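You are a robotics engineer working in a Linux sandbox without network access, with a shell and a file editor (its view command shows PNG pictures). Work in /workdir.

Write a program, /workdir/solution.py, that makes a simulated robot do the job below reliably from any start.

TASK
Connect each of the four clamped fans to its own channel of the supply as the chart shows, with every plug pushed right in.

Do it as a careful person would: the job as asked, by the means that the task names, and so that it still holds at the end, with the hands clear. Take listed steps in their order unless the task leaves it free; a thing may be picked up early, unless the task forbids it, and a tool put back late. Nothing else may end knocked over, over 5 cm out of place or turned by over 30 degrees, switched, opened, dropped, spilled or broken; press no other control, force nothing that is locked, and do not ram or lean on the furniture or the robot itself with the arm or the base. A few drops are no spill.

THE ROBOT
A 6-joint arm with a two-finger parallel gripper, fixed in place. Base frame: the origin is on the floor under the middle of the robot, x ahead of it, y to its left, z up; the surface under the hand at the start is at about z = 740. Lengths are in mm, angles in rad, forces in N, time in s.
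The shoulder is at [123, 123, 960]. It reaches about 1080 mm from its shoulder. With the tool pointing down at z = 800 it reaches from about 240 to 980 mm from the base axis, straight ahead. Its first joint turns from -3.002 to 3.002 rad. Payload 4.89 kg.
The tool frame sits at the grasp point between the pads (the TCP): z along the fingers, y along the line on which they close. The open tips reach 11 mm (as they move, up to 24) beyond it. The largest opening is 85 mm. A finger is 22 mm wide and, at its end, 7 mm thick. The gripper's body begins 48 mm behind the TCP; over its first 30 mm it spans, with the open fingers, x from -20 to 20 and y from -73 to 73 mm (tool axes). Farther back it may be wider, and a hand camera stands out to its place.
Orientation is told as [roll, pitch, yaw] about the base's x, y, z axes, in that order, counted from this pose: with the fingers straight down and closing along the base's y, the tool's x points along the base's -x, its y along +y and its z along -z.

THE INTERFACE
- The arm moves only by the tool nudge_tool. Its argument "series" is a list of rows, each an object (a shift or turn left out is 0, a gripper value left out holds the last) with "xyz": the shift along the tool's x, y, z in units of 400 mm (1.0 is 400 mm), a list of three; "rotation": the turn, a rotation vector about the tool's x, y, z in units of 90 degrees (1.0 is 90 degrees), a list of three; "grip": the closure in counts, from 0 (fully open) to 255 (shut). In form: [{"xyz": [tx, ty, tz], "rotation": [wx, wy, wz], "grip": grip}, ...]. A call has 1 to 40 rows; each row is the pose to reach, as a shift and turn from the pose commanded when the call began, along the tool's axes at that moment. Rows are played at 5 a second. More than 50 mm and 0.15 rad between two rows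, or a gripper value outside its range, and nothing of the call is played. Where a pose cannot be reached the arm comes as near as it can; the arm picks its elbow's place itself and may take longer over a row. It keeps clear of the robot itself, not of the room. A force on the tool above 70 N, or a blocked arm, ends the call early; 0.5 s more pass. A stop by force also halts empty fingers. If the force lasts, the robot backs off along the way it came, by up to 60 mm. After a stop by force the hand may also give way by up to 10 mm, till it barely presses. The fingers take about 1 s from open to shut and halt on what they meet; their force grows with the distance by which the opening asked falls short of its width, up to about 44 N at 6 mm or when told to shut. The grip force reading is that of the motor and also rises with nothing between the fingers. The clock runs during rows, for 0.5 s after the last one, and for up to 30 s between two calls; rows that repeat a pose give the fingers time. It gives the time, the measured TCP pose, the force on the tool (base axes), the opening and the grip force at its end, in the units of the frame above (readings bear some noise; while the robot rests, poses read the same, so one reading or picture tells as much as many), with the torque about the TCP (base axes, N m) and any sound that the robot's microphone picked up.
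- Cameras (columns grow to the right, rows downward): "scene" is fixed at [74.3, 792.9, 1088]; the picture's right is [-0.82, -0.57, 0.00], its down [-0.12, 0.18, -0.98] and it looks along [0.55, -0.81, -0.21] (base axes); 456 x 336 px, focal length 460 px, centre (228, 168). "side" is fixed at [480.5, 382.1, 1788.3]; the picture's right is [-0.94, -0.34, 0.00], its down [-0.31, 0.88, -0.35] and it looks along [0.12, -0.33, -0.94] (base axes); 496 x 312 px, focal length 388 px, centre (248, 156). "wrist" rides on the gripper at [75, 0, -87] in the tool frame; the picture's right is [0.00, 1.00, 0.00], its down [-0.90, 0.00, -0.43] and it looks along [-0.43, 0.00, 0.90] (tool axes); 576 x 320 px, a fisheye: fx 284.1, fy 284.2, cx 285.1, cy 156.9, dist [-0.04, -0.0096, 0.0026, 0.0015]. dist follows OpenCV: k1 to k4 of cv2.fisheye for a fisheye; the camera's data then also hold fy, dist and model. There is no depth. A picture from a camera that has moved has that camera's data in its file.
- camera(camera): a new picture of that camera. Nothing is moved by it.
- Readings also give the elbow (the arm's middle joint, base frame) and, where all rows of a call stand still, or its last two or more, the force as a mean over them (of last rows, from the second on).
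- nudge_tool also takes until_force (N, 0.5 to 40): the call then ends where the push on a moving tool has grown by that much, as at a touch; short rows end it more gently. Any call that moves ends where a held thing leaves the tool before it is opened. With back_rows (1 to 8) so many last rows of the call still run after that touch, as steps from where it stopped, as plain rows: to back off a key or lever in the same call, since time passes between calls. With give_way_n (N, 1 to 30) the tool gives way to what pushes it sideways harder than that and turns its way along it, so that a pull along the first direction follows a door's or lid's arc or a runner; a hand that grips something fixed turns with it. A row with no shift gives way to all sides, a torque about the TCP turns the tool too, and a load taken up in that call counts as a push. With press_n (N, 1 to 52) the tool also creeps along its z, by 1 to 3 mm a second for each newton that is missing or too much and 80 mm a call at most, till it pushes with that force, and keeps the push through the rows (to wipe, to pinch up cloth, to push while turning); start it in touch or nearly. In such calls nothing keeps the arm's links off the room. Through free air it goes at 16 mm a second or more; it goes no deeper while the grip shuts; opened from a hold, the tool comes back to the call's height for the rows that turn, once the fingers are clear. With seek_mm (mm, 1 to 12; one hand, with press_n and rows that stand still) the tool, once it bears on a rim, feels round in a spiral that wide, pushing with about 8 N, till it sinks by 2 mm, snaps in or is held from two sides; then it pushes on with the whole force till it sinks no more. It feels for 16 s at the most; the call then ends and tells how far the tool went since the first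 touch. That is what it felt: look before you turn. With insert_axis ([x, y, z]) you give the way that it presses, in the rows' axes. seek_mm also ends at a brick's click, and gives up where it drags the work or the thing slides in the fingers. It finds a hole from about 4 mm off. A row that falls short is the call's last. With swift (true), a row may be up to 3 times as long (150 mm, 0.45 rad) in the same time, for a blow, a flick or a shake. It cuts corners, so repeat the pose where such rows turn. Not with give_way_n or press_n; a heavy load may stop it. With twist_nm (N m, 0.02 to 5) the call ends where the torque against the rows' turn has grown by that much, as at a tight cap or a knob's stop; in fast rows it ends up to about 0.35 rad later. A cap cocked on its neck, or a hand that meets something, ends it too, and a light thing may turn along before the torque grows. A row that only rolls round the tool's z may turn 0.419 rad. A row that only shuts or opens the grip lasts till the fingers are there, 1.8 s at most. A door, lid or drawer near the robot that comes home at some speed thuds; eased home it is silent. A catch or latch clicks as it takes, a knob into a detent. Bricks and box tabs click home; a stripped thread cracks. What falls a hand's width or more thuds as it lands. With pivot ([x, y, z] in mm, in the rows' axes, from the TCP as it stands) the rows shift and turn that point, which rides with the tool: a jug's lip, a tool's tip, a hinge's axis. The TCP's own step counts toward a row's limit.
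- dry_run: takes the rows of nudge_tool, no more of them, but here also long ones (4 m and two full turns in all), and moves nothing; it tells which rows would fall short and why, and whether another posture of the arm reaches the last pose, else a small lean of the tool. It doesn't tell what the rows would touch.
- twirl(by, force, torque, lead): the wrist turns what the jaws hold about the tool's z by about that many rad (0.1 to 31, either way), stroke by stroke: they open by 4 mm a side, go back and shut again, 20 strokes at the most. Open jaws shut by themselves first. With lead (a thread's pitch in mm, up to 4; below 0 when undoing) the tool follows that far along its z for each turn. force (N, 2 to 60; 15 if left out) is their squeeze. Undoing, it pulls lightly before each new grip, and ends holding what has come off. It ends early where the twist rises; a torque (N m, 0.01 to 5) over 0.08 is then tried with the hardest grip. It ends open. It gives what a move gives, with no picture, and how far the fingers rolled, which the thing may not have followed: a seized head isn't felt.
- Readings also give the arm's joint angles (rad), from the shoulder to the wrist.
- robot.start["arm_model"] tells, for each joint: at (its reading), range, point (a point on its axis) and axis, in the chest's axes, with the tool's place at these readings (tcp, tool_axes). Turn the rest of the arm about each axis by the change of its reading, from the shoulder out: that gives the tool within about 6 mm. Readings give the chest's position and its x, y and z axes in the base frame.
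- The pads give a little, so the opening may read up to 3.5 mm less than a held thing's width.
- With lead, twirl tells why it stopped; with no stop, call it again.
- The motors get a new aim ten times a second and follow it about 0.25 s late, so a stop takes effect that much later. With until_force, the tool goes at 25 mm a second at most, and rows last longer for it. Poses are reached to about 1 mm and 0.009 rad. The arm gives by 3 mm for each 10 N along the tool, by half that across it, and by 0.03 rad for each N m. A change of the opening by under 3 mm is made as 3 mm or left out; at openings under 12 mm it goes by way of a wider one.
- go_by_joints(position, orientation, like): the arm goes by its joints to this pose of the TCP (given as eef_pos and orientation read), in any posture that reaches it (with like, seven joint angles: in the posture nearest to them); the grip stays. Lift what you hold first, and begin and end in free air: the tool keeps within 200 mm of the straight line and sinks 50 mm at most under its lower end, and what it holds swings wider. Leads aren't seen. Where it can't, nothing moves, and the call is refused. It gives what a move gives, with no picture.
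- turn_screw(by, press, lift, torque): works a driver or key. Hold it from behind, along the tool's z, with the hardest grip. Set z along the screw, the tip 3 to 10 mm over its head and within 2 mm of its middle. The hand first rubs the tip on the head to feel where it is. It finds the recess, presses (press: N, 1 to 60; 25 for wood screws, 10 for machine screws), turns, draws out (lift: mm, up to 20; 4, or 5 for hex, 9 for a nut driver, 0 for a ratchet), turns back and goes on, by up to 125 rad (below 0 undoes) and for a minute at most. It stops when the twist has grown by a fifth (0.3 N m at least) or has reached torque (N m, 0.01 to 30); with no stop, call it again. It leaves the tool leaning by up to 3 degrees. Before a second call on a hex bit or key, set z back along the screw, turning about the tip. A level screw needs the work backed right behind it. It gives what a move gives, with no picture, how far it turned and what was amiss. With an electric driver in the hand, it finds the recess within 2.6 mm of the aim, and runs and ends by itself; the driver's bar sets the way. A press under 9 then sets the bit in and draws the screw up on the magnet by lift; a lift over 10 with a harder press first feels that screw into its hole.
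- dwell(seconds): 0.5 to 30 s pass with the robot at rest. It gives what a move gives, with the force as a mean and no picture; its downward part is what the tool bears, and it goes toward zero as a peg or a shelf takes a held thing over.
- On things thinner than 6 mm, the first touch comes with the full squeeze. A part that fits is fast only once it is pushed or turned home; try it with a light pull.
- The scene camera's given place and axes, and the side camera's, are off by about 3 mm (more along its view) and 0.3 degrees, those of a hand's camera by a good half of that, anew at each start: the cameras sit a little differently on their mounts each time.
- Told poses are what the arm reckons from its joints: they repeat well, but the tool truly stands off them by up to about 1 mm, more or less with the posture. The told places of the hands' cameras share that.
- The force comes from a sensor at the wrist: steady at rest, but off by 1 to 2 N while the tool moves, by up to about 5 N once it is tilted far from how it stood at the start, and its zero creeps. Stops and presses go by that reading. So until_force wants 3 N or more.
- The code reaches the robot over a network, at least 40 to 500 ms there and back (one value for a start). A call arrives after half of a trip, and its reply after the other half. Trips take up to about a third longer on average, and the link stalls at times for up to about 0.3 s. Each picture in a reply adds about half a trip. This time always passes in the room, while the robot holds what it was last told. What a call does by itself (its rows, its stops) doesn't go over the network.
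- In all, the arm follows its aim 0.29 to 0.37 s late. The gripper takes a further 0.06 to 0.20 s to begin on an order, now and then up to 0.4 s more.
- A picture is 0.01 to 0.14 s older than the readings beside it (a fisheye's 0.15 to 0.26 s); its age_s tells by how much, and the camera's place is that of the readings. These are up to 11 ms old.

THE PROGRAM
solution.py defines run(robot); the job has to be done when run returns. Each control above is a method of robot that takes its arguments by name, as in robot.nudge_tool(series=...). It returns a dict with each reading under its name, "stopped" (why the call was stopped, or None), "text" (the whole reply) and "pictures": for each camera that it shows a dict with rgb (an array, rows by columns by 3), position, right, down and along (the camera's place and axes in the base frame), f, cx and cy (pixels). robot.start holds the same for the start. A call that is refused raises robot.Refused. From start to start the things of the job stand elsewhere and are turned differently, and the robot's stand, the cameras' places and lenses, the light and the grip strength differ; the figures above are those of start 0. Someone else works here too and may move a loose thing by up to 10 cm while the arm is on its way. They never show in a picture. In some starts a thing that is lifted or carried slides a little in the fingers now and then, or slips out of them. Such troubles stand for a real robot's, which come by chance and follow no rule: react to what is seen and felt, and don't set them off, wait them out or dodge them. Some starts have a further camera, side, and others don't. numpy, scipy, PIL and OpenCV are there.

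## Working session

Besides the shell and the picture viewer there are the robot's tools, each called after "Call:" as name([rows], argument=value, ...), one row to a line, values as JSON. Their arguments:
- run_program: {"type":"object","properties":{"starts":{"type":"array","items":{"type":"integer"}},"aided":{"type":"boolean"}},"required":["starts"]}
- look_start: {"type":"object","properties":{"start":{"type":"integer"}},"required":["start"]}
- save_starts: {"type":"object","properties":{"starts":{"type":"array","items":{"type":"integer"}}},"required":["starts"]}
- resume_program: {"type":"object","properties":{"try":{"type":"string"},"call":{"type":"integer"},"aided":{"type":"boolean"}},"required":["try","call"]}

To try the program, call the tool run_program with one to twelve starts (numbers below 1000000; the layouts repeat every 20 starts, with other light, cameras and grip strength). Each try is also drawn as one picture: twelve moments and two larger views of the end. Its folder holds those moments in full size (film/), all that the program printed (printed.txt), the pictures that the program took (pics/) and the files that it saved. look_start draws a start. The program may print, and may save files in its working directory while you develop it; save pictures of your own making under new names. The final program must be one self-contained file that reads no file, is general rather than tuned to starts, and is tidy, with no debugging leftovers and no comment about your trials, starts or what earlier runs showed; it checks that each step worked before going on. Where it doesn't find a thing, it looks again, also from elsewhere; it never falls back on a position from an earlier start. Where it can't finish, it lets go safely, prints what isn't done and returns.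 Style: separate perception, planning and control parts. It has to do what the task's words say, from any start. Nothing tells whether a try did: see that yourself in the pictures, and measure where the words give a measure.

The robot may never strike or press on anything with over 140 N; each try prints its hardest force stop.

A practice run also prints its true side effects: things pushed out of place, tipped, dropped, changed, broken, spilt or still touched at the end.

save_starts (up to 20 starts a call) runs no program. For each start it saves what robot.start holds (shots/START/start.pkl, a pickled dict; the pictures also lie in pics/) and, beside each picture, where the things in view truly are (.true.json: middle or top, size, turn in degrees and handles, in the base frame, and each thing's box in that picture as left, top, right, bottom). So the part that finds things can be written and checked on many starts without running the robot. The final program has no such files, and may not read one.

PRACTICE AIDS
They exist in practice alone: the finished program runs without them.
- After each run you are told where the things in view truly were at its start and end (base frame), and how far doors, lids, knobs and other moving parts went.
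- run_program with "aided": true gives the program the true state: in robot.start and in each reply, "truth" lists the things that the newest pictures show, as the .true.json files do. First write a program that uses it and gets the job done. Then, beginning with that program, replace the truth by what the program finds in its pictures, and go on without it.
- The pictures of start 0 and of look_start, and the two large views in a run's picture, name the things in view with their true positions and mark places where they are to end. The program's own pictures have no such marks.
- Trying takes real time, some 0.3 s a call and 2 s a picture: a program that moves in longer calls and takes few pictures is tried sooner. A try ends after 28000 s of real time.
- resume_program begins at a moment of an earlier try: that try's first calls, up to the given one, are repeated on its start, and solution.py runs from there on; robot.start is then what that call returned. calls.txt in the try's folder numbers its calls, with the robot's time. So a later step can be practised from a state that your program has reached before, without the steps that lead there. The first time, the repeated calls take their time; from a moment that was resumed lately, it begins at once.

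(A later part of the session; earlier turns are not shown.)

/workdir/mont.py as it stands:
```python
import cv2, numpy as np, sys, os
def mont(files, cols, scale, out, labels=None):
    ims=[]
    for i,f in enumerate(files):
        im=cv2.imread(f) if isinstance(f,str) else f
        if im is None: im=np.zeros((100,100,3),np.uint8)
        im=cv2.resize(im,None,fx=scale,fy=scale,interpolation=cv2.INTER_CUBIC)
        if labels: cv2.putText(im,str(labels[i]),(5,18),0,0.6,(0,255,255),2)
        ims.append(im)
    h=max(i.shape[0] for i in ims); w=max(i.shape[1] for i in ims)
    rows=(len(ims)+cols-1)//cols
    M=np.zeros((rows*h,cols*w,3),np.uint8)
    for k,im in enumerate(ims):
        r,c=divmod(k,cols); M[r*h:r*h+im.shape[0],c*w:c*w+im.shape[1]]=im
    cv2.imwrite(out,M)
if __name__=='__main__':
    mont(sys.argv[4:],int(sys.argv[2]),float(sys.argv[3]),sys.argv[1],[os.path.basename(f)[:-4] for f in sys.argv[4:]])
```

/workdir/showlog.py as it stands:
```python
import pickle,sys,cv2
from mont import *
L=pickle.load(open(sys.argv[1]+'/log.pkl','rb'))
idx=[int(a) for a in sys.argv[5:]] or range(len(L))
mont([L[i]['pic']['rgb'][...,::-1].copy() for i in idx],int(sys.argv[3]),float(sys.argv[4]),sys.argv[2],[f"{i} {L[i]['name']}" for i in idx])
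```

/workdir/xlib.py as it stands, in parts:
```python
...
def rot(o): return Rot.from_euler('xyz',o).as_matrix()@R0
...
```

```bash
cd /workdir; grep -v '^$' runs/003_start0/printed.txt | cut -c1-220 | head -44; python3 showlog.py runs/003_start0 v/a.png 3 1.13 0 1 2 3 4 5 6 8 9 10 11 12 13 14 15; python3 -c "
import pickle
for i,l in enumerate(pickle.load(open('runs/003_start0/log.pkl','rb'))): print(i,l['name'],l['p'],[ (t['name'],t['centre'],t.get('yaw'),t.get('tilt'),t.get('foot_top_z')) for t in l['truth'] if 'plug' in t['name'] and 70<t['centre'][1]<250])"
```

```text
go [680.   82.3 830. ] -> [680.1, 82.1, 829.6] [0.0, 0.002, -0.101] F [-0.7, 0.0, 0.3] T [0.01, -0.1, 0.01] gap 32.5 0.1 stop None [] t 2.7 0.9
go [680.   82.3 772. ] -> [679.9, 82.2, 771.9] [0.0, 0.002, -0.11] F [0.2, 0.0, 1.2] T [-0.02, 0.04, 0.01] gap 32.5 0.2 stop None [] t 4.5 0.5
go [680.   82.3 755. ] -> [680.1, 82.2, 763.6] [0.0, 0.002, -0.11] F [0.1, -0.1, 1.3] T [0.01, 0.07, -0.01] gap 32.5 0.0 stop stopped in row 5: the force on the tool changed by as much as was asked; the commanded pose no
go [680.   82.3 765.6] -> [680.0, 82.2, 765.7] [0.0, 0.002, -0.101] F [-0.7, 0.4, 0.5] T [-0.05, -0.09, 0.0] gap 32.5 0.0 stop None [] t 7.8 0.5
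go [680.   82.2 765.7] -> [680.0, 82.2, 765.9] [-0.007, -0.005, -0.101] F [-0.7, 0.9, 1.1] T [-0.12, -0.11, 0.0] gap 17.1 44.0 stop None [] t 10.0 1.1
go [680.   82.2 835.9] -> [679.3, 82.2, 835.8] [0.002, -0.004, -0.101] F [0.1, 0.9, -0.9] T [-0.12, 0.01, 0.0] gap 17.1 44.0 stop None [] t 11.8 1.3
go [683.8 138.5 825.8] -> [684.3, 138.7, 825.5] [-0.003, 0.0, 0.007] F [-0.2, 0.8, 0.9] T [-0.12, -0.02, 0.01] gap 16.7 43.6 stop None [] t 13.5 1.5
go [698.8 138.5 805.8] -> [698.4, 138.5, 806.1] [-0.003, 0.0, 0.005] F [-0.1, 1.2, 0.7] T [-0.18, -0.01, 0.0] gap 16.7 43.9 stop None [] t 15.1 1.5
go [698.8 138.5 805.8] -> [699.4, 137.6, 804.9] [0.004, 0.005, -0.003] F [-1.3, 1.5, 0.3] T [-0.22, -0.19, 0.0] gap 16.7 43.5 stop None [] t 16.3 0.7
go [698.8 138.5 805.8] -> [698.6, 138.5, 806.3] [0.002, -0.007, 0.006] F [-0.5, 1.0, 0.5] T [-0.14, -0.07, 0.0] gap 16.7 43.9 stop None [] t 17.5 0.9
go [709.8 138.5 805.8] -> [709.7, 138.8, 805.6] [-0.004, 0.0, 0.005] F [0.2, 0.5, 0.3] T [-0.07, 0.03, -0.01] gap 16.7 44.6 stop None [] t 19.1 1.1
go [709.8 138.5 805.8] -> [709.6, 138.8, 805.6] [-0.004, 0.0, 0.005] F [0.3, 0.7, 0.5] T [-0.11, 0.05, 0.0] gap 16.7 43.9 stop None [] t 20.3 0.7
go [709.8 138.5 805.8] -> [710.2, 137.9, 806.4] [0.004, 0.005, -0.004] F [-1.1, 0.3, 0.3] T [-0.04, -0.15, 0.01] gap 16.7 44.0 stop None [] t 21.5 0.9
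go [712.2 137.9 806.4] -> [712.3, 138.2, 806.5] [0.002, -0.007, 0.005] F [-0.7, 0.1, 0.0] T [-0.02, -0.09, 0.0] gap 16.7 43.9 stop None [] t 23.8 1.0
go [714.3 138.2 806.5] -> [713.5, 138.1, 806.0] [-0.004, 0.002, 0.005] F [-1.7, 1.1, -0.2] T [-0.14, -0.01, 0.0] gap 16.7 43.8 stop None [] t 25.8 1.1
go [715.5 138.1 806. ] -> [715.0, 138.7, 806.0] [-0.004, 0.004, 0.005] F [-5.0, 0.5, 1.2] T [-0.08, 0.04, -0.01] gap 16.7 43.3 stop None [] t 27.4 1.1
go [717.  138.7 806. ] -> [715.8, 138.8, 806.0] [0.007, 0.002, -0.002] F [-8.8, 1.5, 2.1] T [-0.13, 0.09, 0.0] gap 16.7 43.6 stop None [] t 29.0 1.1
go [717.8 138.8 806. ] -> [717.0, 138.6, 806.1] [0.002, 0.005, 0.009] F [-10.0, 2.9, 2.7] T [-0.25, 0.2, 0.02] gap 16.7 44.2 stop None [] t 30.9 1.3
go [719.  138.6 806.1] -> [718.1, 138.8, 806.1] [0.0, 0.003, 0.0] F [-14.4, 1.3, 2.5] T [-0.15, 0.16, 0.0] gap 16.7 43.8 stop None [] t 32.6 1.2
go [720.1 138.8 806.1] -> [722.0, 138.9, 806.0] [-0.002, -0.003, 0.002] F [-8.9, 1.4, 2.4] T [-0.04, 0.07, 0.03] gap 16.7 43.9 stop None [] t 34.2 1.3
heard: snap
go [724.  138.9 806. ] -> [722.2, 138.9, 806.1] [-0.002, 0.002, 0.002] F [-14.1, 2.1, 4.1] T [-0.09, 0.13, 0.0] gap 16.7 43.7 stop None [] t 36.1 1.0
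go [724.2 138.9 806.1] -> [722.4, 138.9, 806.2] [0.0, 0.005, -0.002] F [-20.9, 1.3, 4.8] T [-0.2, 0.33, -0.06] gap 16.7 44.4 stop None [] t 37.8 1.1
go [724.4 138.9 806.2] -> [722.5, 138.7, 806.2] [0.004, 0.009, 0.005] F [-25.3, 1.1, 5.6] T [-0.19, 0.36, -0.11] gap 16.7 43.6 stop None [] t 39.4 1.2
go [724.5 138.7 806.2] -> [722.4, 139.0, 806.1] [-0.004, 0.004, 0.002] F [-31.9, 0.9, 6.8] T [-0.14, 0.53, -0.12] gap 16.7 43.9 stop None [] t 41.3 1.2
go [722.4 139.  806.1] -> [722.4, 139.0, 806.3] [-0.005, 0.007, 0.0] F [-1.0, 1.1, 0.5] T [-0.15, -0.13, 0.01] gap 31.6 0.1 stop None [] t 44.8 1.5
go [722.4 139.  886.3] -> [729.7, 138.2, 886.3] [-0.004, -0.024, 0.009] F [0.3, 0.5, 0.7] T [-0.07, 0.04, -0.02] gap 31.6 0.1 stop None [] t 46.5 0.6
[{'name': 'small plug', 'centre': [669.0, 377.0, 744.0], 'size': [13.0, 9.0, 42.0], 'yaw': -78.0, 'tilt': 90, 'foot_top_z': [740.0, 749.0]}, {'name': 'small plug', 'centre': [692.0, 166.0, 744.0], 'size': [13.0, 9.0, 42.
go [690.  166.2 830. ] -> [690.0, 166.1, 830.1] [0.003, -0.005, -0.105] F [0.4, 0.7, 0.3] T [-0.09, 0.07, 0.01] gap 28.8 0.1 stop None [] t 49.6 0.7
go [690.  166.2 772. ] -> [690.0, 166.8, 772.4] [-0.003, 0.0, -0.105] F [-0.4, 0.5, 0.8] T [0.0, -0.02, 0.0] gap 28.8 0.2 stop None [] t 51.4 1.5
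go [690.  166.2 772. ] -> [689.8, 165.6, 771.8] [-0.003, 0.0, -0.105] F [0.0, 0.7, 1.4] T [-0.02, 0.01, 0.0] gap 28.8 0.0 stop None [] t 52.6 1.3
go [690.  166.2 772. ] -> [690.1, 166.8, 771.9] [0.003, 0.007, -0.105] F [0.0, 0.0, 0.5] T [0.02, 0.0, 0.0] gap 28.8 0.1 stop None [] t 53.8 1.3
go [690.  166.2 755. ] -> [690.3, 165.9, 764.2] [0.0, 0.0, -0.105] F [-0.7, 0.8, 1.9] T [-0.06, -0.05, 0.01] gap 28.8 0.1 stop stopped in row 5: the force on the tool changed by as much as was asked; the commanded pose n
go [690.  166.2 766.2] -> [690.0, 166.0, 765.7] [0.002, 0.0, -0.105] F [-0.8, 0.9, 0.6] T [-0.08, -0.04, -0.01] gap 28.8 0.0 stop None [] t 57.1 1.2
go [690.  166.2 766.2] -> [690.0, 166.3, 767.0] [0.002, 0.0, -0.105] F [-0.2, 0.8, 1.0] T [-0.07, -0.01, 0.01] gap 28.8 0.1 stop None [] t 58.3 1.4
go [690.  166.2 766.2] -> [690.3, 166.5, 766.0] [0.002, 0.0, -0.105] F [-0.2, 0.8, 1.5] T [-0.11, -0.02, 0.01] gap 28.8 0.1 stop None [] t 59.5 1.6
go [690.3 166.5 766. ] -> [690.3, 166.5, 766.1] [0.002, 0.0, -0.105] F [-0.2, 0.9, 1.2] T [-0.13, -0.02, 0.0] gap 13.3 43.5 stop None [] t 61.7 1.8
go [690.3 166.5 836.1] -> [689.4, 166.0, 835.4] [0.002, 0.001, -0.105] F [-0.2, 0.7, 0.3] T [-0.09, 0.0, -0.01] gap 13.3 43.9 stop None [] t 63.5 1.9
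go [687.8 217.5 835.3] -> [688.0, 218.5, 835.0] [-0.007, -0.003, 0.003] F [0.1, 0.5, 1.4] T [-0.08, 0.02, 0.0] gap 12.7 43.7 stop None [] t 65.3 2.4
go [702.8 217.5 815.3] -> [702.4, 216.9, 815.3] [0.005, 0.0, 0.004] F [0.0, 0.0, 0.6] T [-0.01, 0.0, 0.01] gap 12.7 43.1 stop None [] t 66.9 1.3
go [702.8 217.5 815.3] -> [703.3, 217.7, 815.3] [-0.002, -0.003, 0.003] F [-0.4, 0.9, 0.7] T [-0.13, -0.05, 0.0] gap 12.7 43.7 stop None [] t 68.1 0.9
go [702.8 217.5 815.3] -> [702.5, 217.1, 815.1] [0.005, 0.002, 0.004] F [-0.4, 0.6, 0.4] T [-0.08, -0.06, -0.01] gap 12.7 43.9 stop None [] t 69.3 0.9
go [713.8 217.5 815.3] -> [714.2, 218.3, 815.7] [-0.007, 0.003, 0.004] F [-0.2, 0.3, 0.3] T [-0.05, -0.01, 0.01] gap 12.7 43.6 stop None [] t 70.9 1.0
go [713.8 217.5 815.3] -> [712.9, 217.8, 815.6] [-0.002, -0.004, 0.003] F [0.4, 0.3, 0.3] T [-0.05, 0.06, 0.0] gap 12.7 43.4 stop None [] t 72.1 0.8
0 above [680.1  82.1 829.6] [('wide plug', [683.0, 82.0, 745.0], -96.0, 90, [740.0, 751.0]), ('small plug', [692.0, 166.0, 744.0], -96.0, 90, [740.0, 749.0])]
1 low [679.9  82.2 771.9] [('wide plug', [683.0, 82.0, 745.0], -96.0, 90, [740.0, 751.0]), ('small plug', [692.0, 166.0, 744.0], -96.0, 90, [740.0, 749.0])]
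2 held [680.   82.2 765.9] [('wide plug', [683.0, 83.0, 746.0], -96.0, 90, [740.0, 751.0]), ('small plug', [692.0, 166.0, 744.0], -96.0, 90, [740.0, 749.0])]
3 up [679.3  82.2 835.8] [('wide plug', [683.0, 83.0, 815.0], -96.0, 90, [810.0, 821.0]), ('small plug', [692.0, 166.0, 744.0], -96.0, 90, [740.0, 749.0])]
4 pre30 [684.3 138.7 825.5] [('wide plug', [688.0, 140.0, 805.0], -90.0, 92, [798.0, 811.0]), ('small plug', [692.0, 166.0, 744.0], -96.0, 90, [740.0, 749.0])]
5 pre15 [698.6 138.5 806.3] [('wide plug', [702.0, 140.0, 785.0], -90.0, 92, [779.0, 792.0]), ('small plug', [692.0, 166.0, 744.0], -96.0, 90, [740.0, 749.0])]
6 pre4 [710.2 137.9 806.4] [('wide plug', [713.0, 139.0, 786.0], -90.0, 92, [780.0, 792.0]), ('small plug', [692.0, 166.0, 744.0], -96.0, 90, [740.0, 749.0])]
7 pre4 [710.2 137.9 806.4] [('wide plug', [713.0, 139.0, 786.0], -90.0, 92, [780.0, 792.0]), ('small plug', [692.0, 166.0, 744.0], -96.0, 90, [740.0, 749.0])]
8 in0 [712.3 138.2 806.5] [('wide plug', [716.0, 139.0, 786.0], -90.0, 92, [779.0, 792.0]), ('small plug', [692.0, 166.0, 744.0], -96.0, 90, [740.0, 749.0])]
9 in3 [715.8 138.8 806. ] [('wide plug', [719.0, 140.0, 785.0], -90.0, 92, [779.0, 792.0]), ('small plug', [692.0, 166.0, 744.0], -96.0, 90, [740.0, 749.0])]
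10 in6 [722.  138.9 806. ] [('wide plug', [725.0, 140.0, 785.0], -90.0, 92, [779.0, 792.0]), ('small plug', [692.0, 166.0, 744.0], -96.0, 90, [740.0, 749.0])]
11 in9 [722.5 138.7 806.2] [('wide plug', [725.0, 140.0, 785.0], -90.0, 91, [779.0, 792.0]), ('small plug', [692.0, 166.0, 744.0], -96.0, 90, [740.0, 749.0])]
12 in [722.4 139.  806.1] [('wide plug', [725.0, 140.0, 785.0], -90.0, 92, [779.0, 792.0]), ('small plug', [692.0, 166.0, 744.0], -96.0, 90, [740.0, 749.0])]
13 open [722.4 139.  806.3] [('wide plug', [725.0, 140.0, 786.0], -90.0, 91, [780.0, 792.0]), ('small plug', [692.0, 166.0, 744.0], -96.0, 90, [740.0, 749.0])]
14 after [729.7 138.2 886.3] [('wide plug', [725.0, 140.0, 786.0], -90.0, 91, [780.0, 792.0]), ('small plug', [692.0, 166.0, 744.0], -96.0, 90, [740.0, 749.0])]
15 after [729.7 138.2 886.3] [('wide plug', [725.0, 140.0, 786.0], -90.0, 91, [780.0, 792.0]), ('small plug', [692.0, 166.0, 744.0], -96.0, 90, [740.0, 749.0])]
16 after [729.7 138.2 886.3] [('wide plug', [725.0, 140.0, 786.0], -90.0, 91, [780.0, 792.0]), ('small plug', [692.0, 166.0, 744.0], -96.0, 90, [740.0, 749.0])]
17 above [690.  166.1 830.1] [('wide plug', [725.0, 140.0, 786.0], -90.0, 91, [780.0, 792.0]), ('small plug', [692.0, 166.0, 744.0], -96.0, 90, [740.0, 749.0])]
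18 low [690.1 166.8 771.9] [('wide plug', [724.0, 139.0, 784.0], -87.0, 96, [776.0, 792.0]), ('small plug', [692.0, 166.0, 744.0], -97.0, 90, [740.0, 749.0])]
19 held [690.3 166.5 766.1] [('wide plug', [724.0, 139.0, 784.0], -86.0, 95, [777.0, 792.0]), ('small plug', [692.0, 167.0, 745.0], -96.0, 90, [740.0, 749.0])]
20 up [689.4 166.  835.4] [('wide plug', [724.0, 139.0, 784.0], -86.0, 95, [777.0, 792.0]), ('small plug', [692.0, 167.0, 814.0], -96.0, 90, [810.0, 819.0])]
21 pre30 [688.  218.5 835. ] [('wide plug', [724.0, 139.0, 784.0], -86.0, 95, [777.0, 792.0]), ('small plug', [691.0, 219.0, 813.0], -90.0, 90, [809.0, 818.0])]
22 pre15 [702.5 217.1 815.1] [('wide plug', [724.0, 139.0, 784.0], -87.0, 95, [777.0, 792.0]), ('small plug', [705.0, 218.0, 794.0], -90.0, 90, [789.0, 798.0])]
23 pre4 [714.6 217.3 814.8] [('wide plug', [724.0, 139.0, 784.0], -87.0, 95, [777.0, 792.0]), ('small plug', [717.0, 218.0, 793.0], -90.0, 90, [789.0, 798.0])]
24 pre4 [714.6 217.3 814.8] [('wide plug', [724.0, 139.0, 784.0], -87.0, 95, [777.0, 792.0]), ('small plug', [717.0, 218.0, 793.0], -90.0, 90, [789.0, 798.0])]
25 in0 [716.  217.  814.8] [('wide plug', [724.0, 139.0, 784.0], -87.0, 95, [777.0, 792.0]), ('small plug', [718.0, 218.0, 793.0], -90.0, 90, [789.0, 798.0])]
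26 in3 [716.4 216.9 814.6] [('wide plug', [724.0, 139.0, 784.0], -87.0, 95, [777.0, 792.0]), ('small plug', [719.0, 218.0, 793.0], -90.0, 90, [788.0, 797.0])]
27 in [716.4 217.  814.5] [('wide plug', [724.0, 139.0, 784.0], -87.0, 95, [777.0, 792.0]), ('small plug', [719.0, 218.0, 793.0], -90.0, 90, [788.0, 797.0])]
28 open [716.4 217.2 814.5] [('wide plug', [724.0, 139.0, 784.0], -87.0, 95, [777.0, 792.0]), ('small plug', [724.0, 212.0, 746.0], -86.0, 94, [740.0, 752.0])]
29 after [723.8 217.5 895.7] [('wide plug', [724.0, 139.0, 784.0], -87.0, 95, [777.0, 792.0]), ('small plug', [724.0, 212.0, 746.0], -86.0, 94, [740.0, 752.0])]
30 after [723.8 217.5 895.7] [('wide plug', [724.0, 139.0, 784.0], -87.0, 95, [777.0, 792.0]), ('small plug', [724.0, 212.0, 746.0], -86.0, 94, [740.0, 752.0])]
31 after [723.8 217.5 895.7] [('wide plug', [724.0, 139.0, 784.0], -87.0, 95, [777.0, 792.0]), ('small plug', [724.0, 212.0, 746.0], -86.0, 94, [740.0, 752.0])]
```

View /workdir/v/a.png

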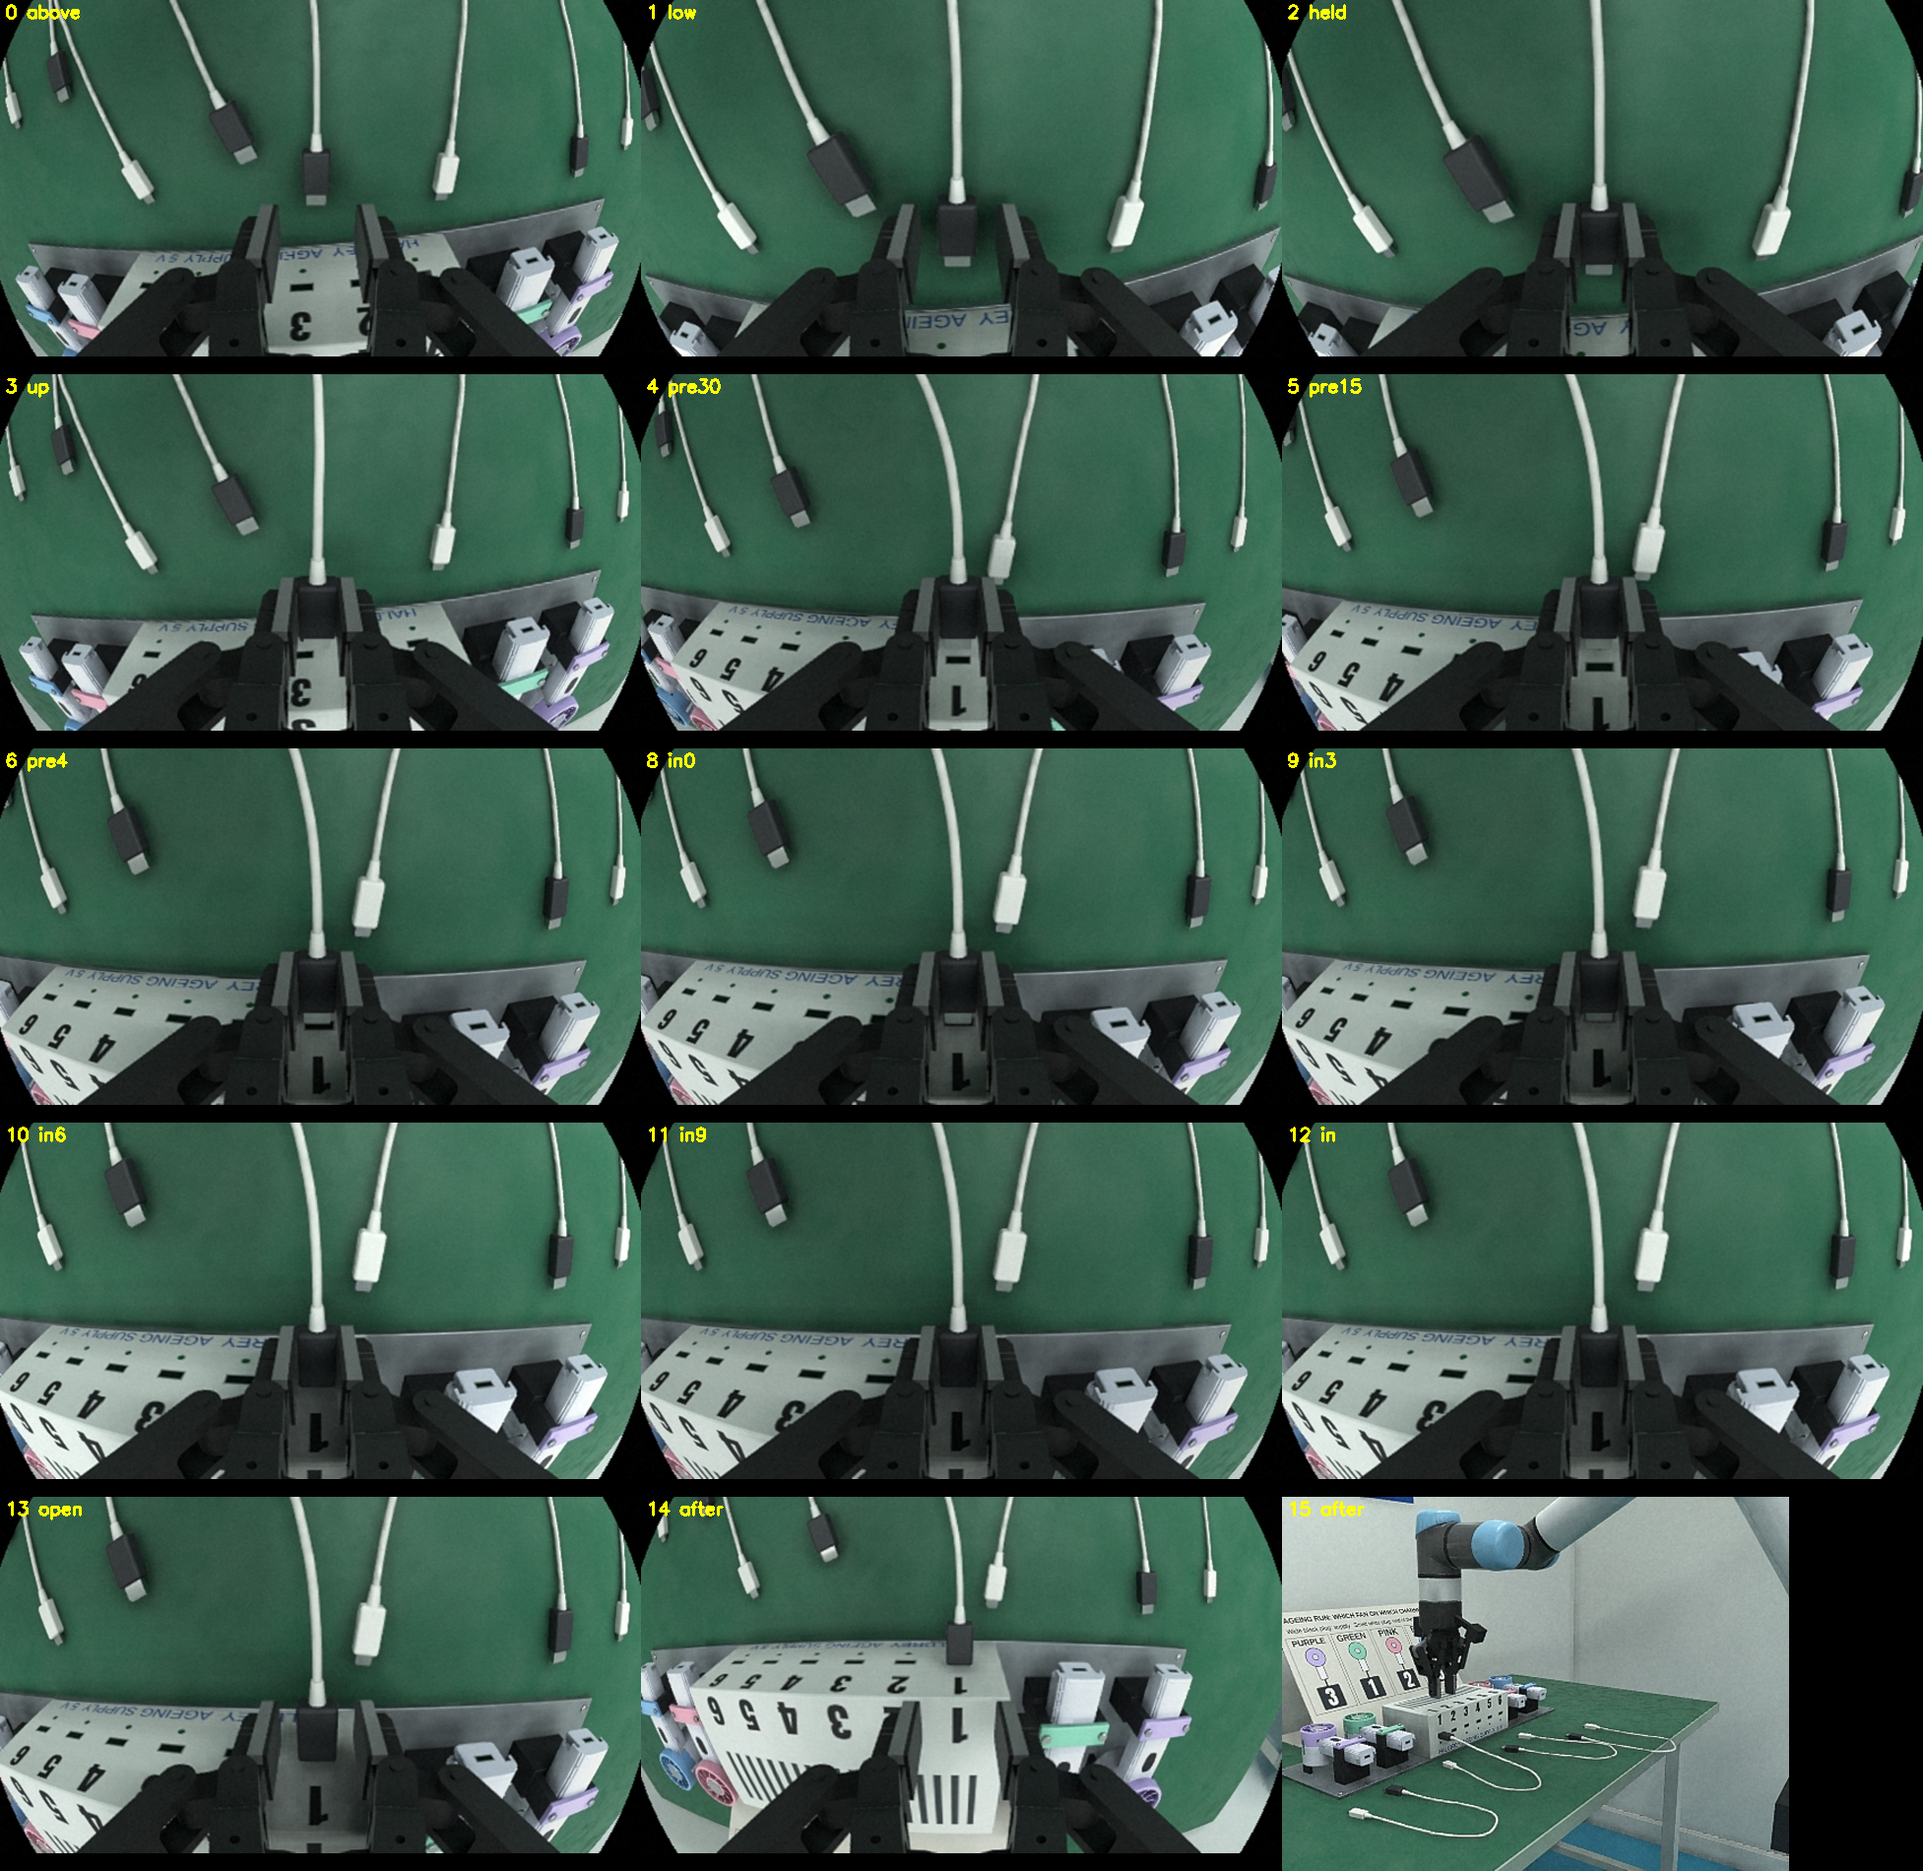

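```bash
cd /workdir; cat > crop.py <<'E'
import pickle,sys,cv2
from mont import *
L=pickle.load(open(sys.argv[1]+'/log.pkl','rb'))
idx=[int(a) for a in sys.argv[3:]]
mont([np.clip(255*(L[i]['pic']['rgb'][140:320,235:335,::-1]/255.)**0.6,0,255).astype(np.uint8) for i in idx],5,3.8,sys.argv[2],[f"{i} {L[i]['name']}" for i in idx])
E
python3 crop.py runs/003_start0 v/a.png 2 3 4 5 6 19 20 21 22 23; grep stop\ stopped runs/003_start0/printed.txt | head -1
```

```text
go [680.   82.3 755. ] -> [680.1, 82.2, 763.6] [0.0, 0.002, -0.11] F [0.1, -0.1, 1.3] T [0.01, 0.07, -0.01] gap 32.5 0.0 stop stopped in row 5: the force on the tool changed by as much as was asked; the commanded pose now lies on the row's line, as far along as the tool got [] t 6.6 0.7
```

View /workdir/v/a.png

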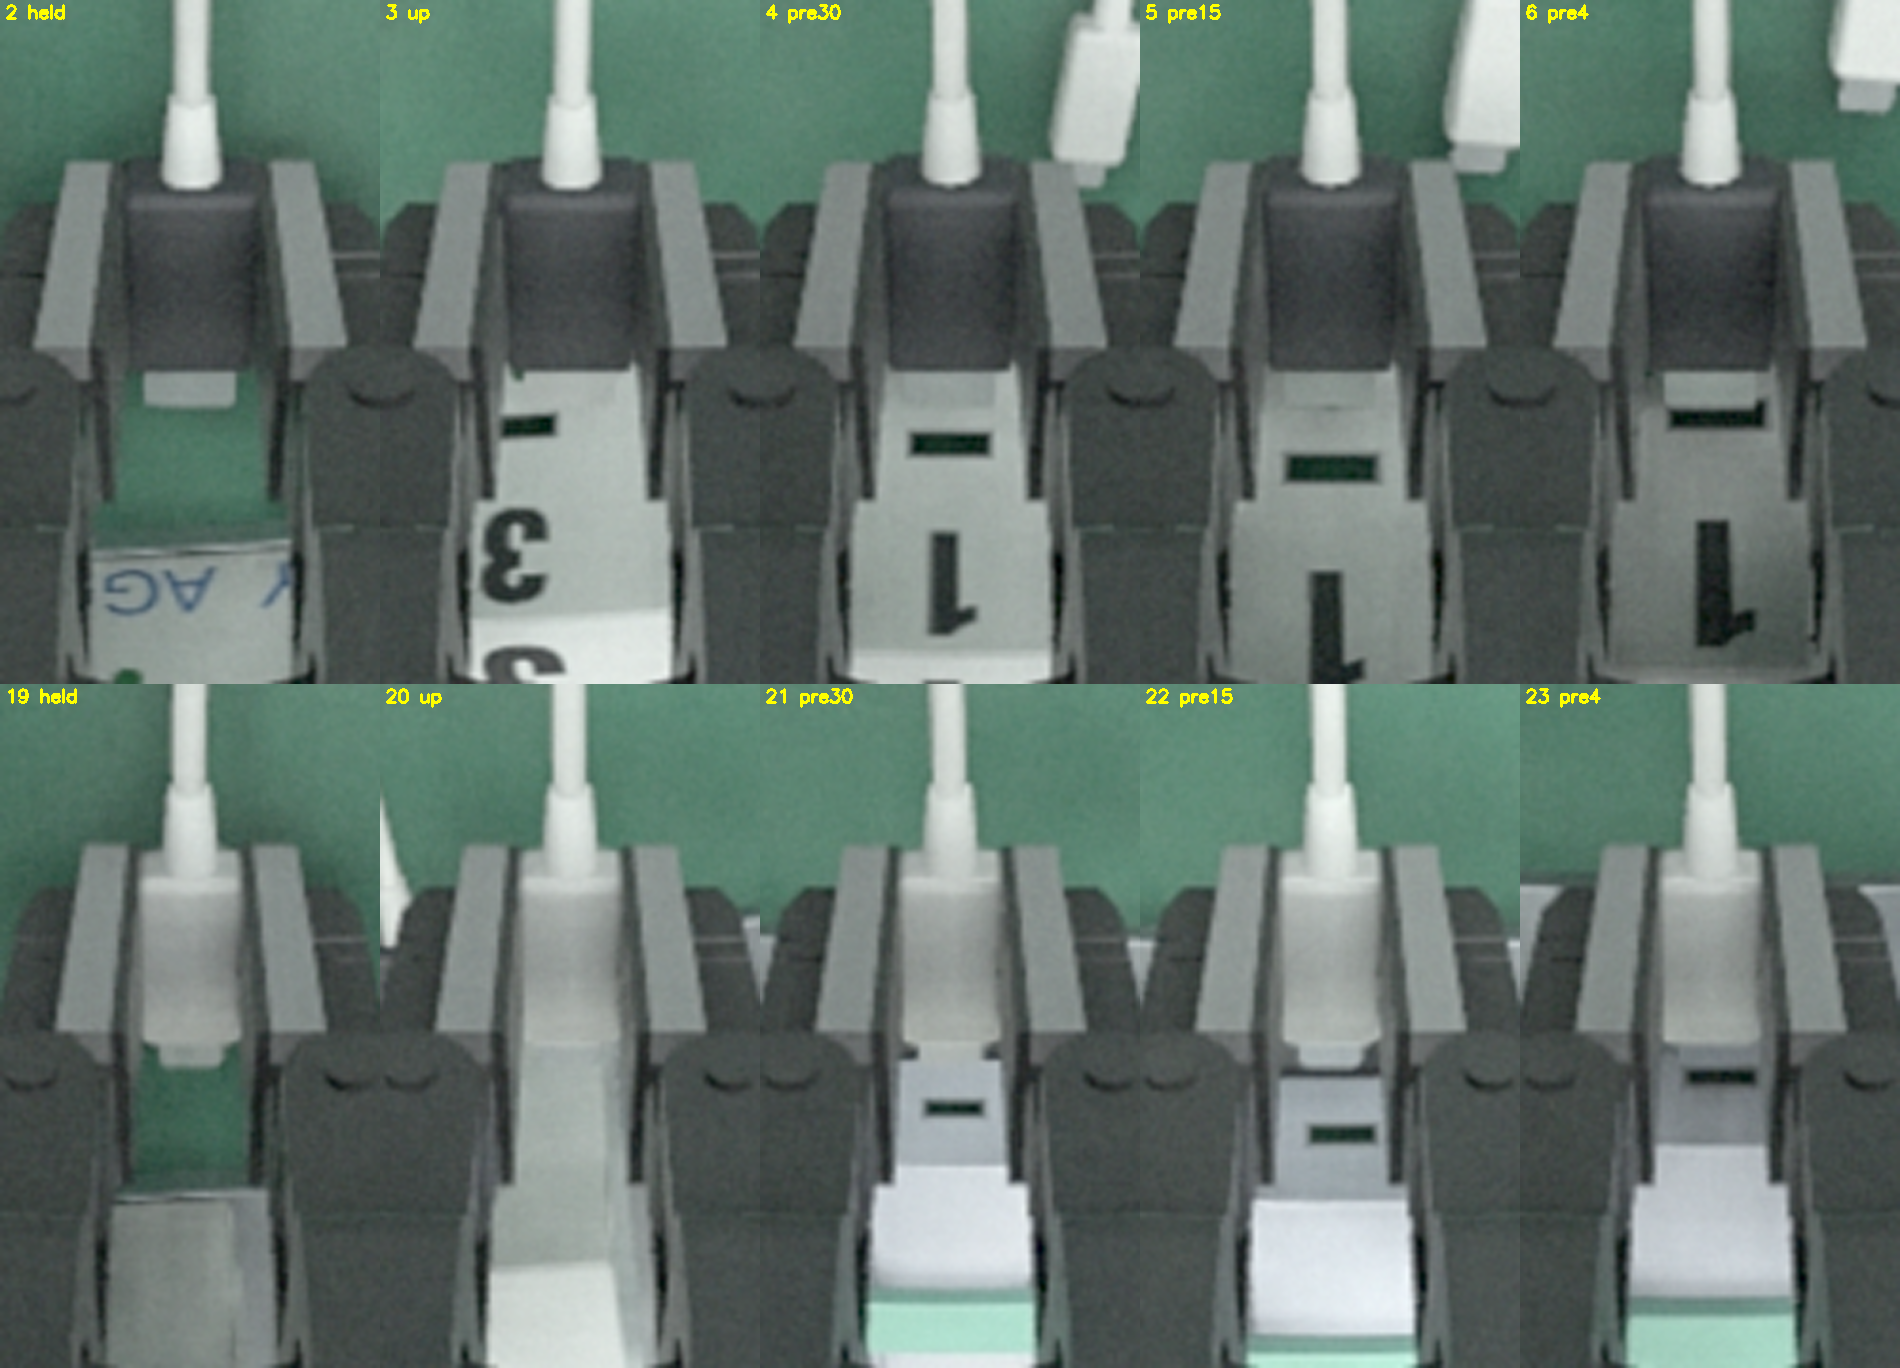

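```bash
cd /workdir; cat > e3.py <<'E'
def run(robot):
    np.set_printoptions(precision=2,suppress=True,linewidth=200)
    class S: pass
    S.p=np.array(robot.start['eef_pos']); S.R=rot(robot.start['orientation'])
    def go(p,R=None,hold=1,n=None,grip=160,**kw):
        R=S.R if R is None else R
        d=S.R.T@(np.array(p,float)-S.p); w=Rot.from_matrix(S.R.T@R).as_rotvec()
        n=n or int(max(1,np.ceil(np.linalg.norm(d)/45),np.ceil(np.linalg.norm(w)/0.13)))
        rows=[dict(xyz=list(d*k/n/400),rotation=list(w*k/n/(np.pi/2)),grip=grip) for k in range(1,n+1)]
        rows+=[rows[-1]]*hold
        l=robot.nudge_tool(series=rows,**kw); S.p=np.array(p,float); S.R=R
        Rm=rot(l['orientation'])
        print(S.p,'err',np.array(l['eef_pos'])-S.p,'rot',1000*Rot.from_matrix(Rm@R.T).as_rotvec(),l['joint angles'],l['t'])
        return l
    P=np.array([690,100,830.])
    go(P,rot([0,0,0]))
    print('hold'); go(P,hold=5); go(P,hold=5)
    for ax in (1,2,0):
        e=np.eye(3)[ax]
        print('axis',ax)
        for k in [1,2,3,4,5,6,5,4,3,2,1,0]:
            go(P+0.3*k*e)
    print('approach')
    for dy,dz in [(0,0),(0.3,0),(0.6,0),(0.6,0.4),(0,0),(-0.5,-0.5)]:
        go(P+[-10,dy,dz]); go(P+[0,dy,dz],n=5)
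    print('long')
    for k in range(10): go(P+[2*k,0,0])
E
cat xlib.py e3.py > solution.py
```

```text
(no output)
```

Call:
run_program(starts=[0], aided=true)

```text
start 0: the program ran to its end; ended at 82 s after 61 calls; force stops 0; side effects: none; picture: runs/004_start0/film.png
truly, at the start (base frame, mm): charging lead middle [562.0, 312.0, 742.0]; wide plug middle [686.0, 295.0, 745.0], turned -78.0 degrees; small plug middle [669.0, 377.0, 744.0], turned -78.0 degrees; charging lead middle [571.0, 137.0, 742.0]; wide plug middle [683.0, 82.0, 745.0], turned -96.0 degrees; small plug middle [692.0, 166.0, 744.0], turned -96.0 degrees; charging lead middle [551.0, -41.0, 742.0]; wide plug middle [650.0, 36.0, 745.0], turned -72.0 degrees; small plug middle [676.0, -44.0, 744.0], turned -72.0 degrees; charging lead middle [471.0, -151.0, 742.0]; wide plug middle [584.0, -97.0, 745.0], turned -84.0 degrees; small plug middle [592.0, -180.0, 744.0], turned -84.0 degrees
truly, at the end (base frame, mm): charging lead middle [562.0, 312.0, 742.0]; wide plug middle [686.0, 295.0, 745.0], turned -78.0 degrees; small plug middle [669.0, 377.0, 744.0], turned -78.0 degrees; charging lead middle [571.0, 137.0, 742.0]; wide plug middle [683.0, 82.0, 745.0], turned -96.0 degrees; small plug middle [692.0, 166.0, 744.0], turned -96.0 degrees; charging lead middle [551.0, -41.0, 742.0]; wide plug middle [650.0, 36.0, 745.0], turned -72.0 degrees; small plug middle [676.0, -44.0, 744.0], turned -72.0 degrees; charging lead middle [471.0, -151.0, 742.0]; wide plug middle [584.0, -97.0, 745.0], turned -84.0 degrees; small plug middle [592.0, -180.0, 744.0], turned -84.0 degrees; channel chart middle [1021.0, 50.0, 873.0], turned -90.0 degrees
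 2.269, 1.571, -0.052] 50.4
approach
[680. 100. 830.] err [ 0.   0.  -0.2] rot [-0. -2. -2.] [-0.056, 0.531, 0.0, 1.749, 2.281, 1.571, -0.054] 51.6
[690. 100. 830.] err [-0.2 -0.3  0.1] rot [-0. -2. -2.] [-0.054, 0.548, 0.0, 1.717, 2.267, 1.571, -0.052] 53.6
[680.  100.3 830. ] err [ 0.2 -0.4 -0.1] rot [-0. -3. -2.] [-0.056, 0.531, 0.0, 1.747, 2.281, 1.571, -0.054] 54.9
[690.  100.3 830. ] err [ 0.2 -0.1 -0.1] rot [-0. -2. -2.] [-0.054, 0.55, 0.0, 1.716, 2.267, 1.571, -0.052] 56.9
[680.  100.6 830. ] err [-0.3 -0.6 -0.1] rot [-0. -3. -2.] [-0.056, 0.531, 0.0, 1.749, 2.281, 1.571, -0.054] 58.2
[690.  100.6 830. ] err [ 0.  -0.4  0.2] rot [-0. -2. -2.] [-0.054, 0.548, 0.0, 1.716, 2.265, 1.571, -0.052] 60.2
[680.  100.6 830.4] err [-0.4  0.4 -0.3] rot [-0. -3. -2.] [-0.054, 0.531, 0.0, 1.749, 2.281, 1.571, -0.052] 61.5
[690.  100.6 830.4] err [-0.3 -0.2  0.1] rot [-0. -2. -2.] [-0.054, 0.548, 0.0, 1.716, 2.265, 1.571, -0.052] 63.5
[680. 100. 830.] err [-0.6  0.2 -0.7] rot [-0. -2. -2.] [-0.056, 0.531, 0.0, 1.751, 2.283, 1.571, -0.054] 64.7
[690. 100. 830.] err [-0.1  0.  -0.2] rot [-0. -2. -2.] [-0.054, 0.55, 0.0, 1.716, 2.267, 1.571, -0.052] 66.7
[680.   99.5 829.5] err [-0.2  0.1  0.1] rot [-0. -3. -2.] [-0.056, 0.531, 0.0, 1.751, 2.283, 1.571, -0.054] 67.9
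[690.   99.5 829.5] err [ 0.   0.3 -0.6] rot [-0. -2. -2.] [-0.054, 0.552, 0.0, 1.717, 2.269, 1.571, -0.052] 70.0
long
[690. 100. 830.] err [-0.3  0.  -0.3] rot [-0. -2. -2.] [-0.054, 0.548, 0.0, 1.716, 2.267, 1.571, -0.052] 71.2
[692. 100. 830.] err [-0.2 -0.4 -0.2] rot [-0. -2. -2.] [-0.054, 0.552, 0.0, 1.71, 2.265, 1.571, -0.052] 72.4
[694. 100. 830.] err [0.1 0.  0.1] rot [-0. -2. -2.] [-0.054, 0.557, 0.0, 1.703, 2.262, 1.571, -0.052] 73.6
[696. 100. 830.] err [-0.4 -0.2  0.1] rot [-0. -2. -2.] [-0.054, 0.559, 0.0, 1.698, 2.26, 1.571, -0.052] 74.9
[698. 100. 830.] err [-0.3  0.   0.1] rot [-0. -2. -2.] [-0.054, 0.564, 0.0, 1.691, 2.257, 1.571, -0.052] 76.1
[700. 100. 830.] err [-0.6 -0.4  0.2] rot [-0. -2. -2.] [-0.054, 0.565, 0.0, 1.686, 2.253, 1.571, -0.052] 77.3
[702. 100. 830.] err [-0.3  0.   0.1] rot [-0. -2. -2.] [-0.052, 0.571, 0.0, 1.679, 2.251, 1.571, -0.051] 78.5
[704. 100. 830.] err [-0.3  0.3  0.4] rot [-0. -2. -2.] [-0.052, 0.574, 0.0, 1.67, 2.248, 1.571, -0.051] 79.7
[706. 100. 830.] err [-0.6  0.1  0.2] rot [-0. -2. -2.] [-0.052, 0.578, 0.0, 1.667, 2.246, 1.571, -0.051] 81.0
[708. 100. 830.] err [-0.1 -0.5  0.1] rot [-0. -2. -2.] [-0.054, 0.581, 0.0, 1.658, 2.241, 1.571, -0.051] 82.2
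```

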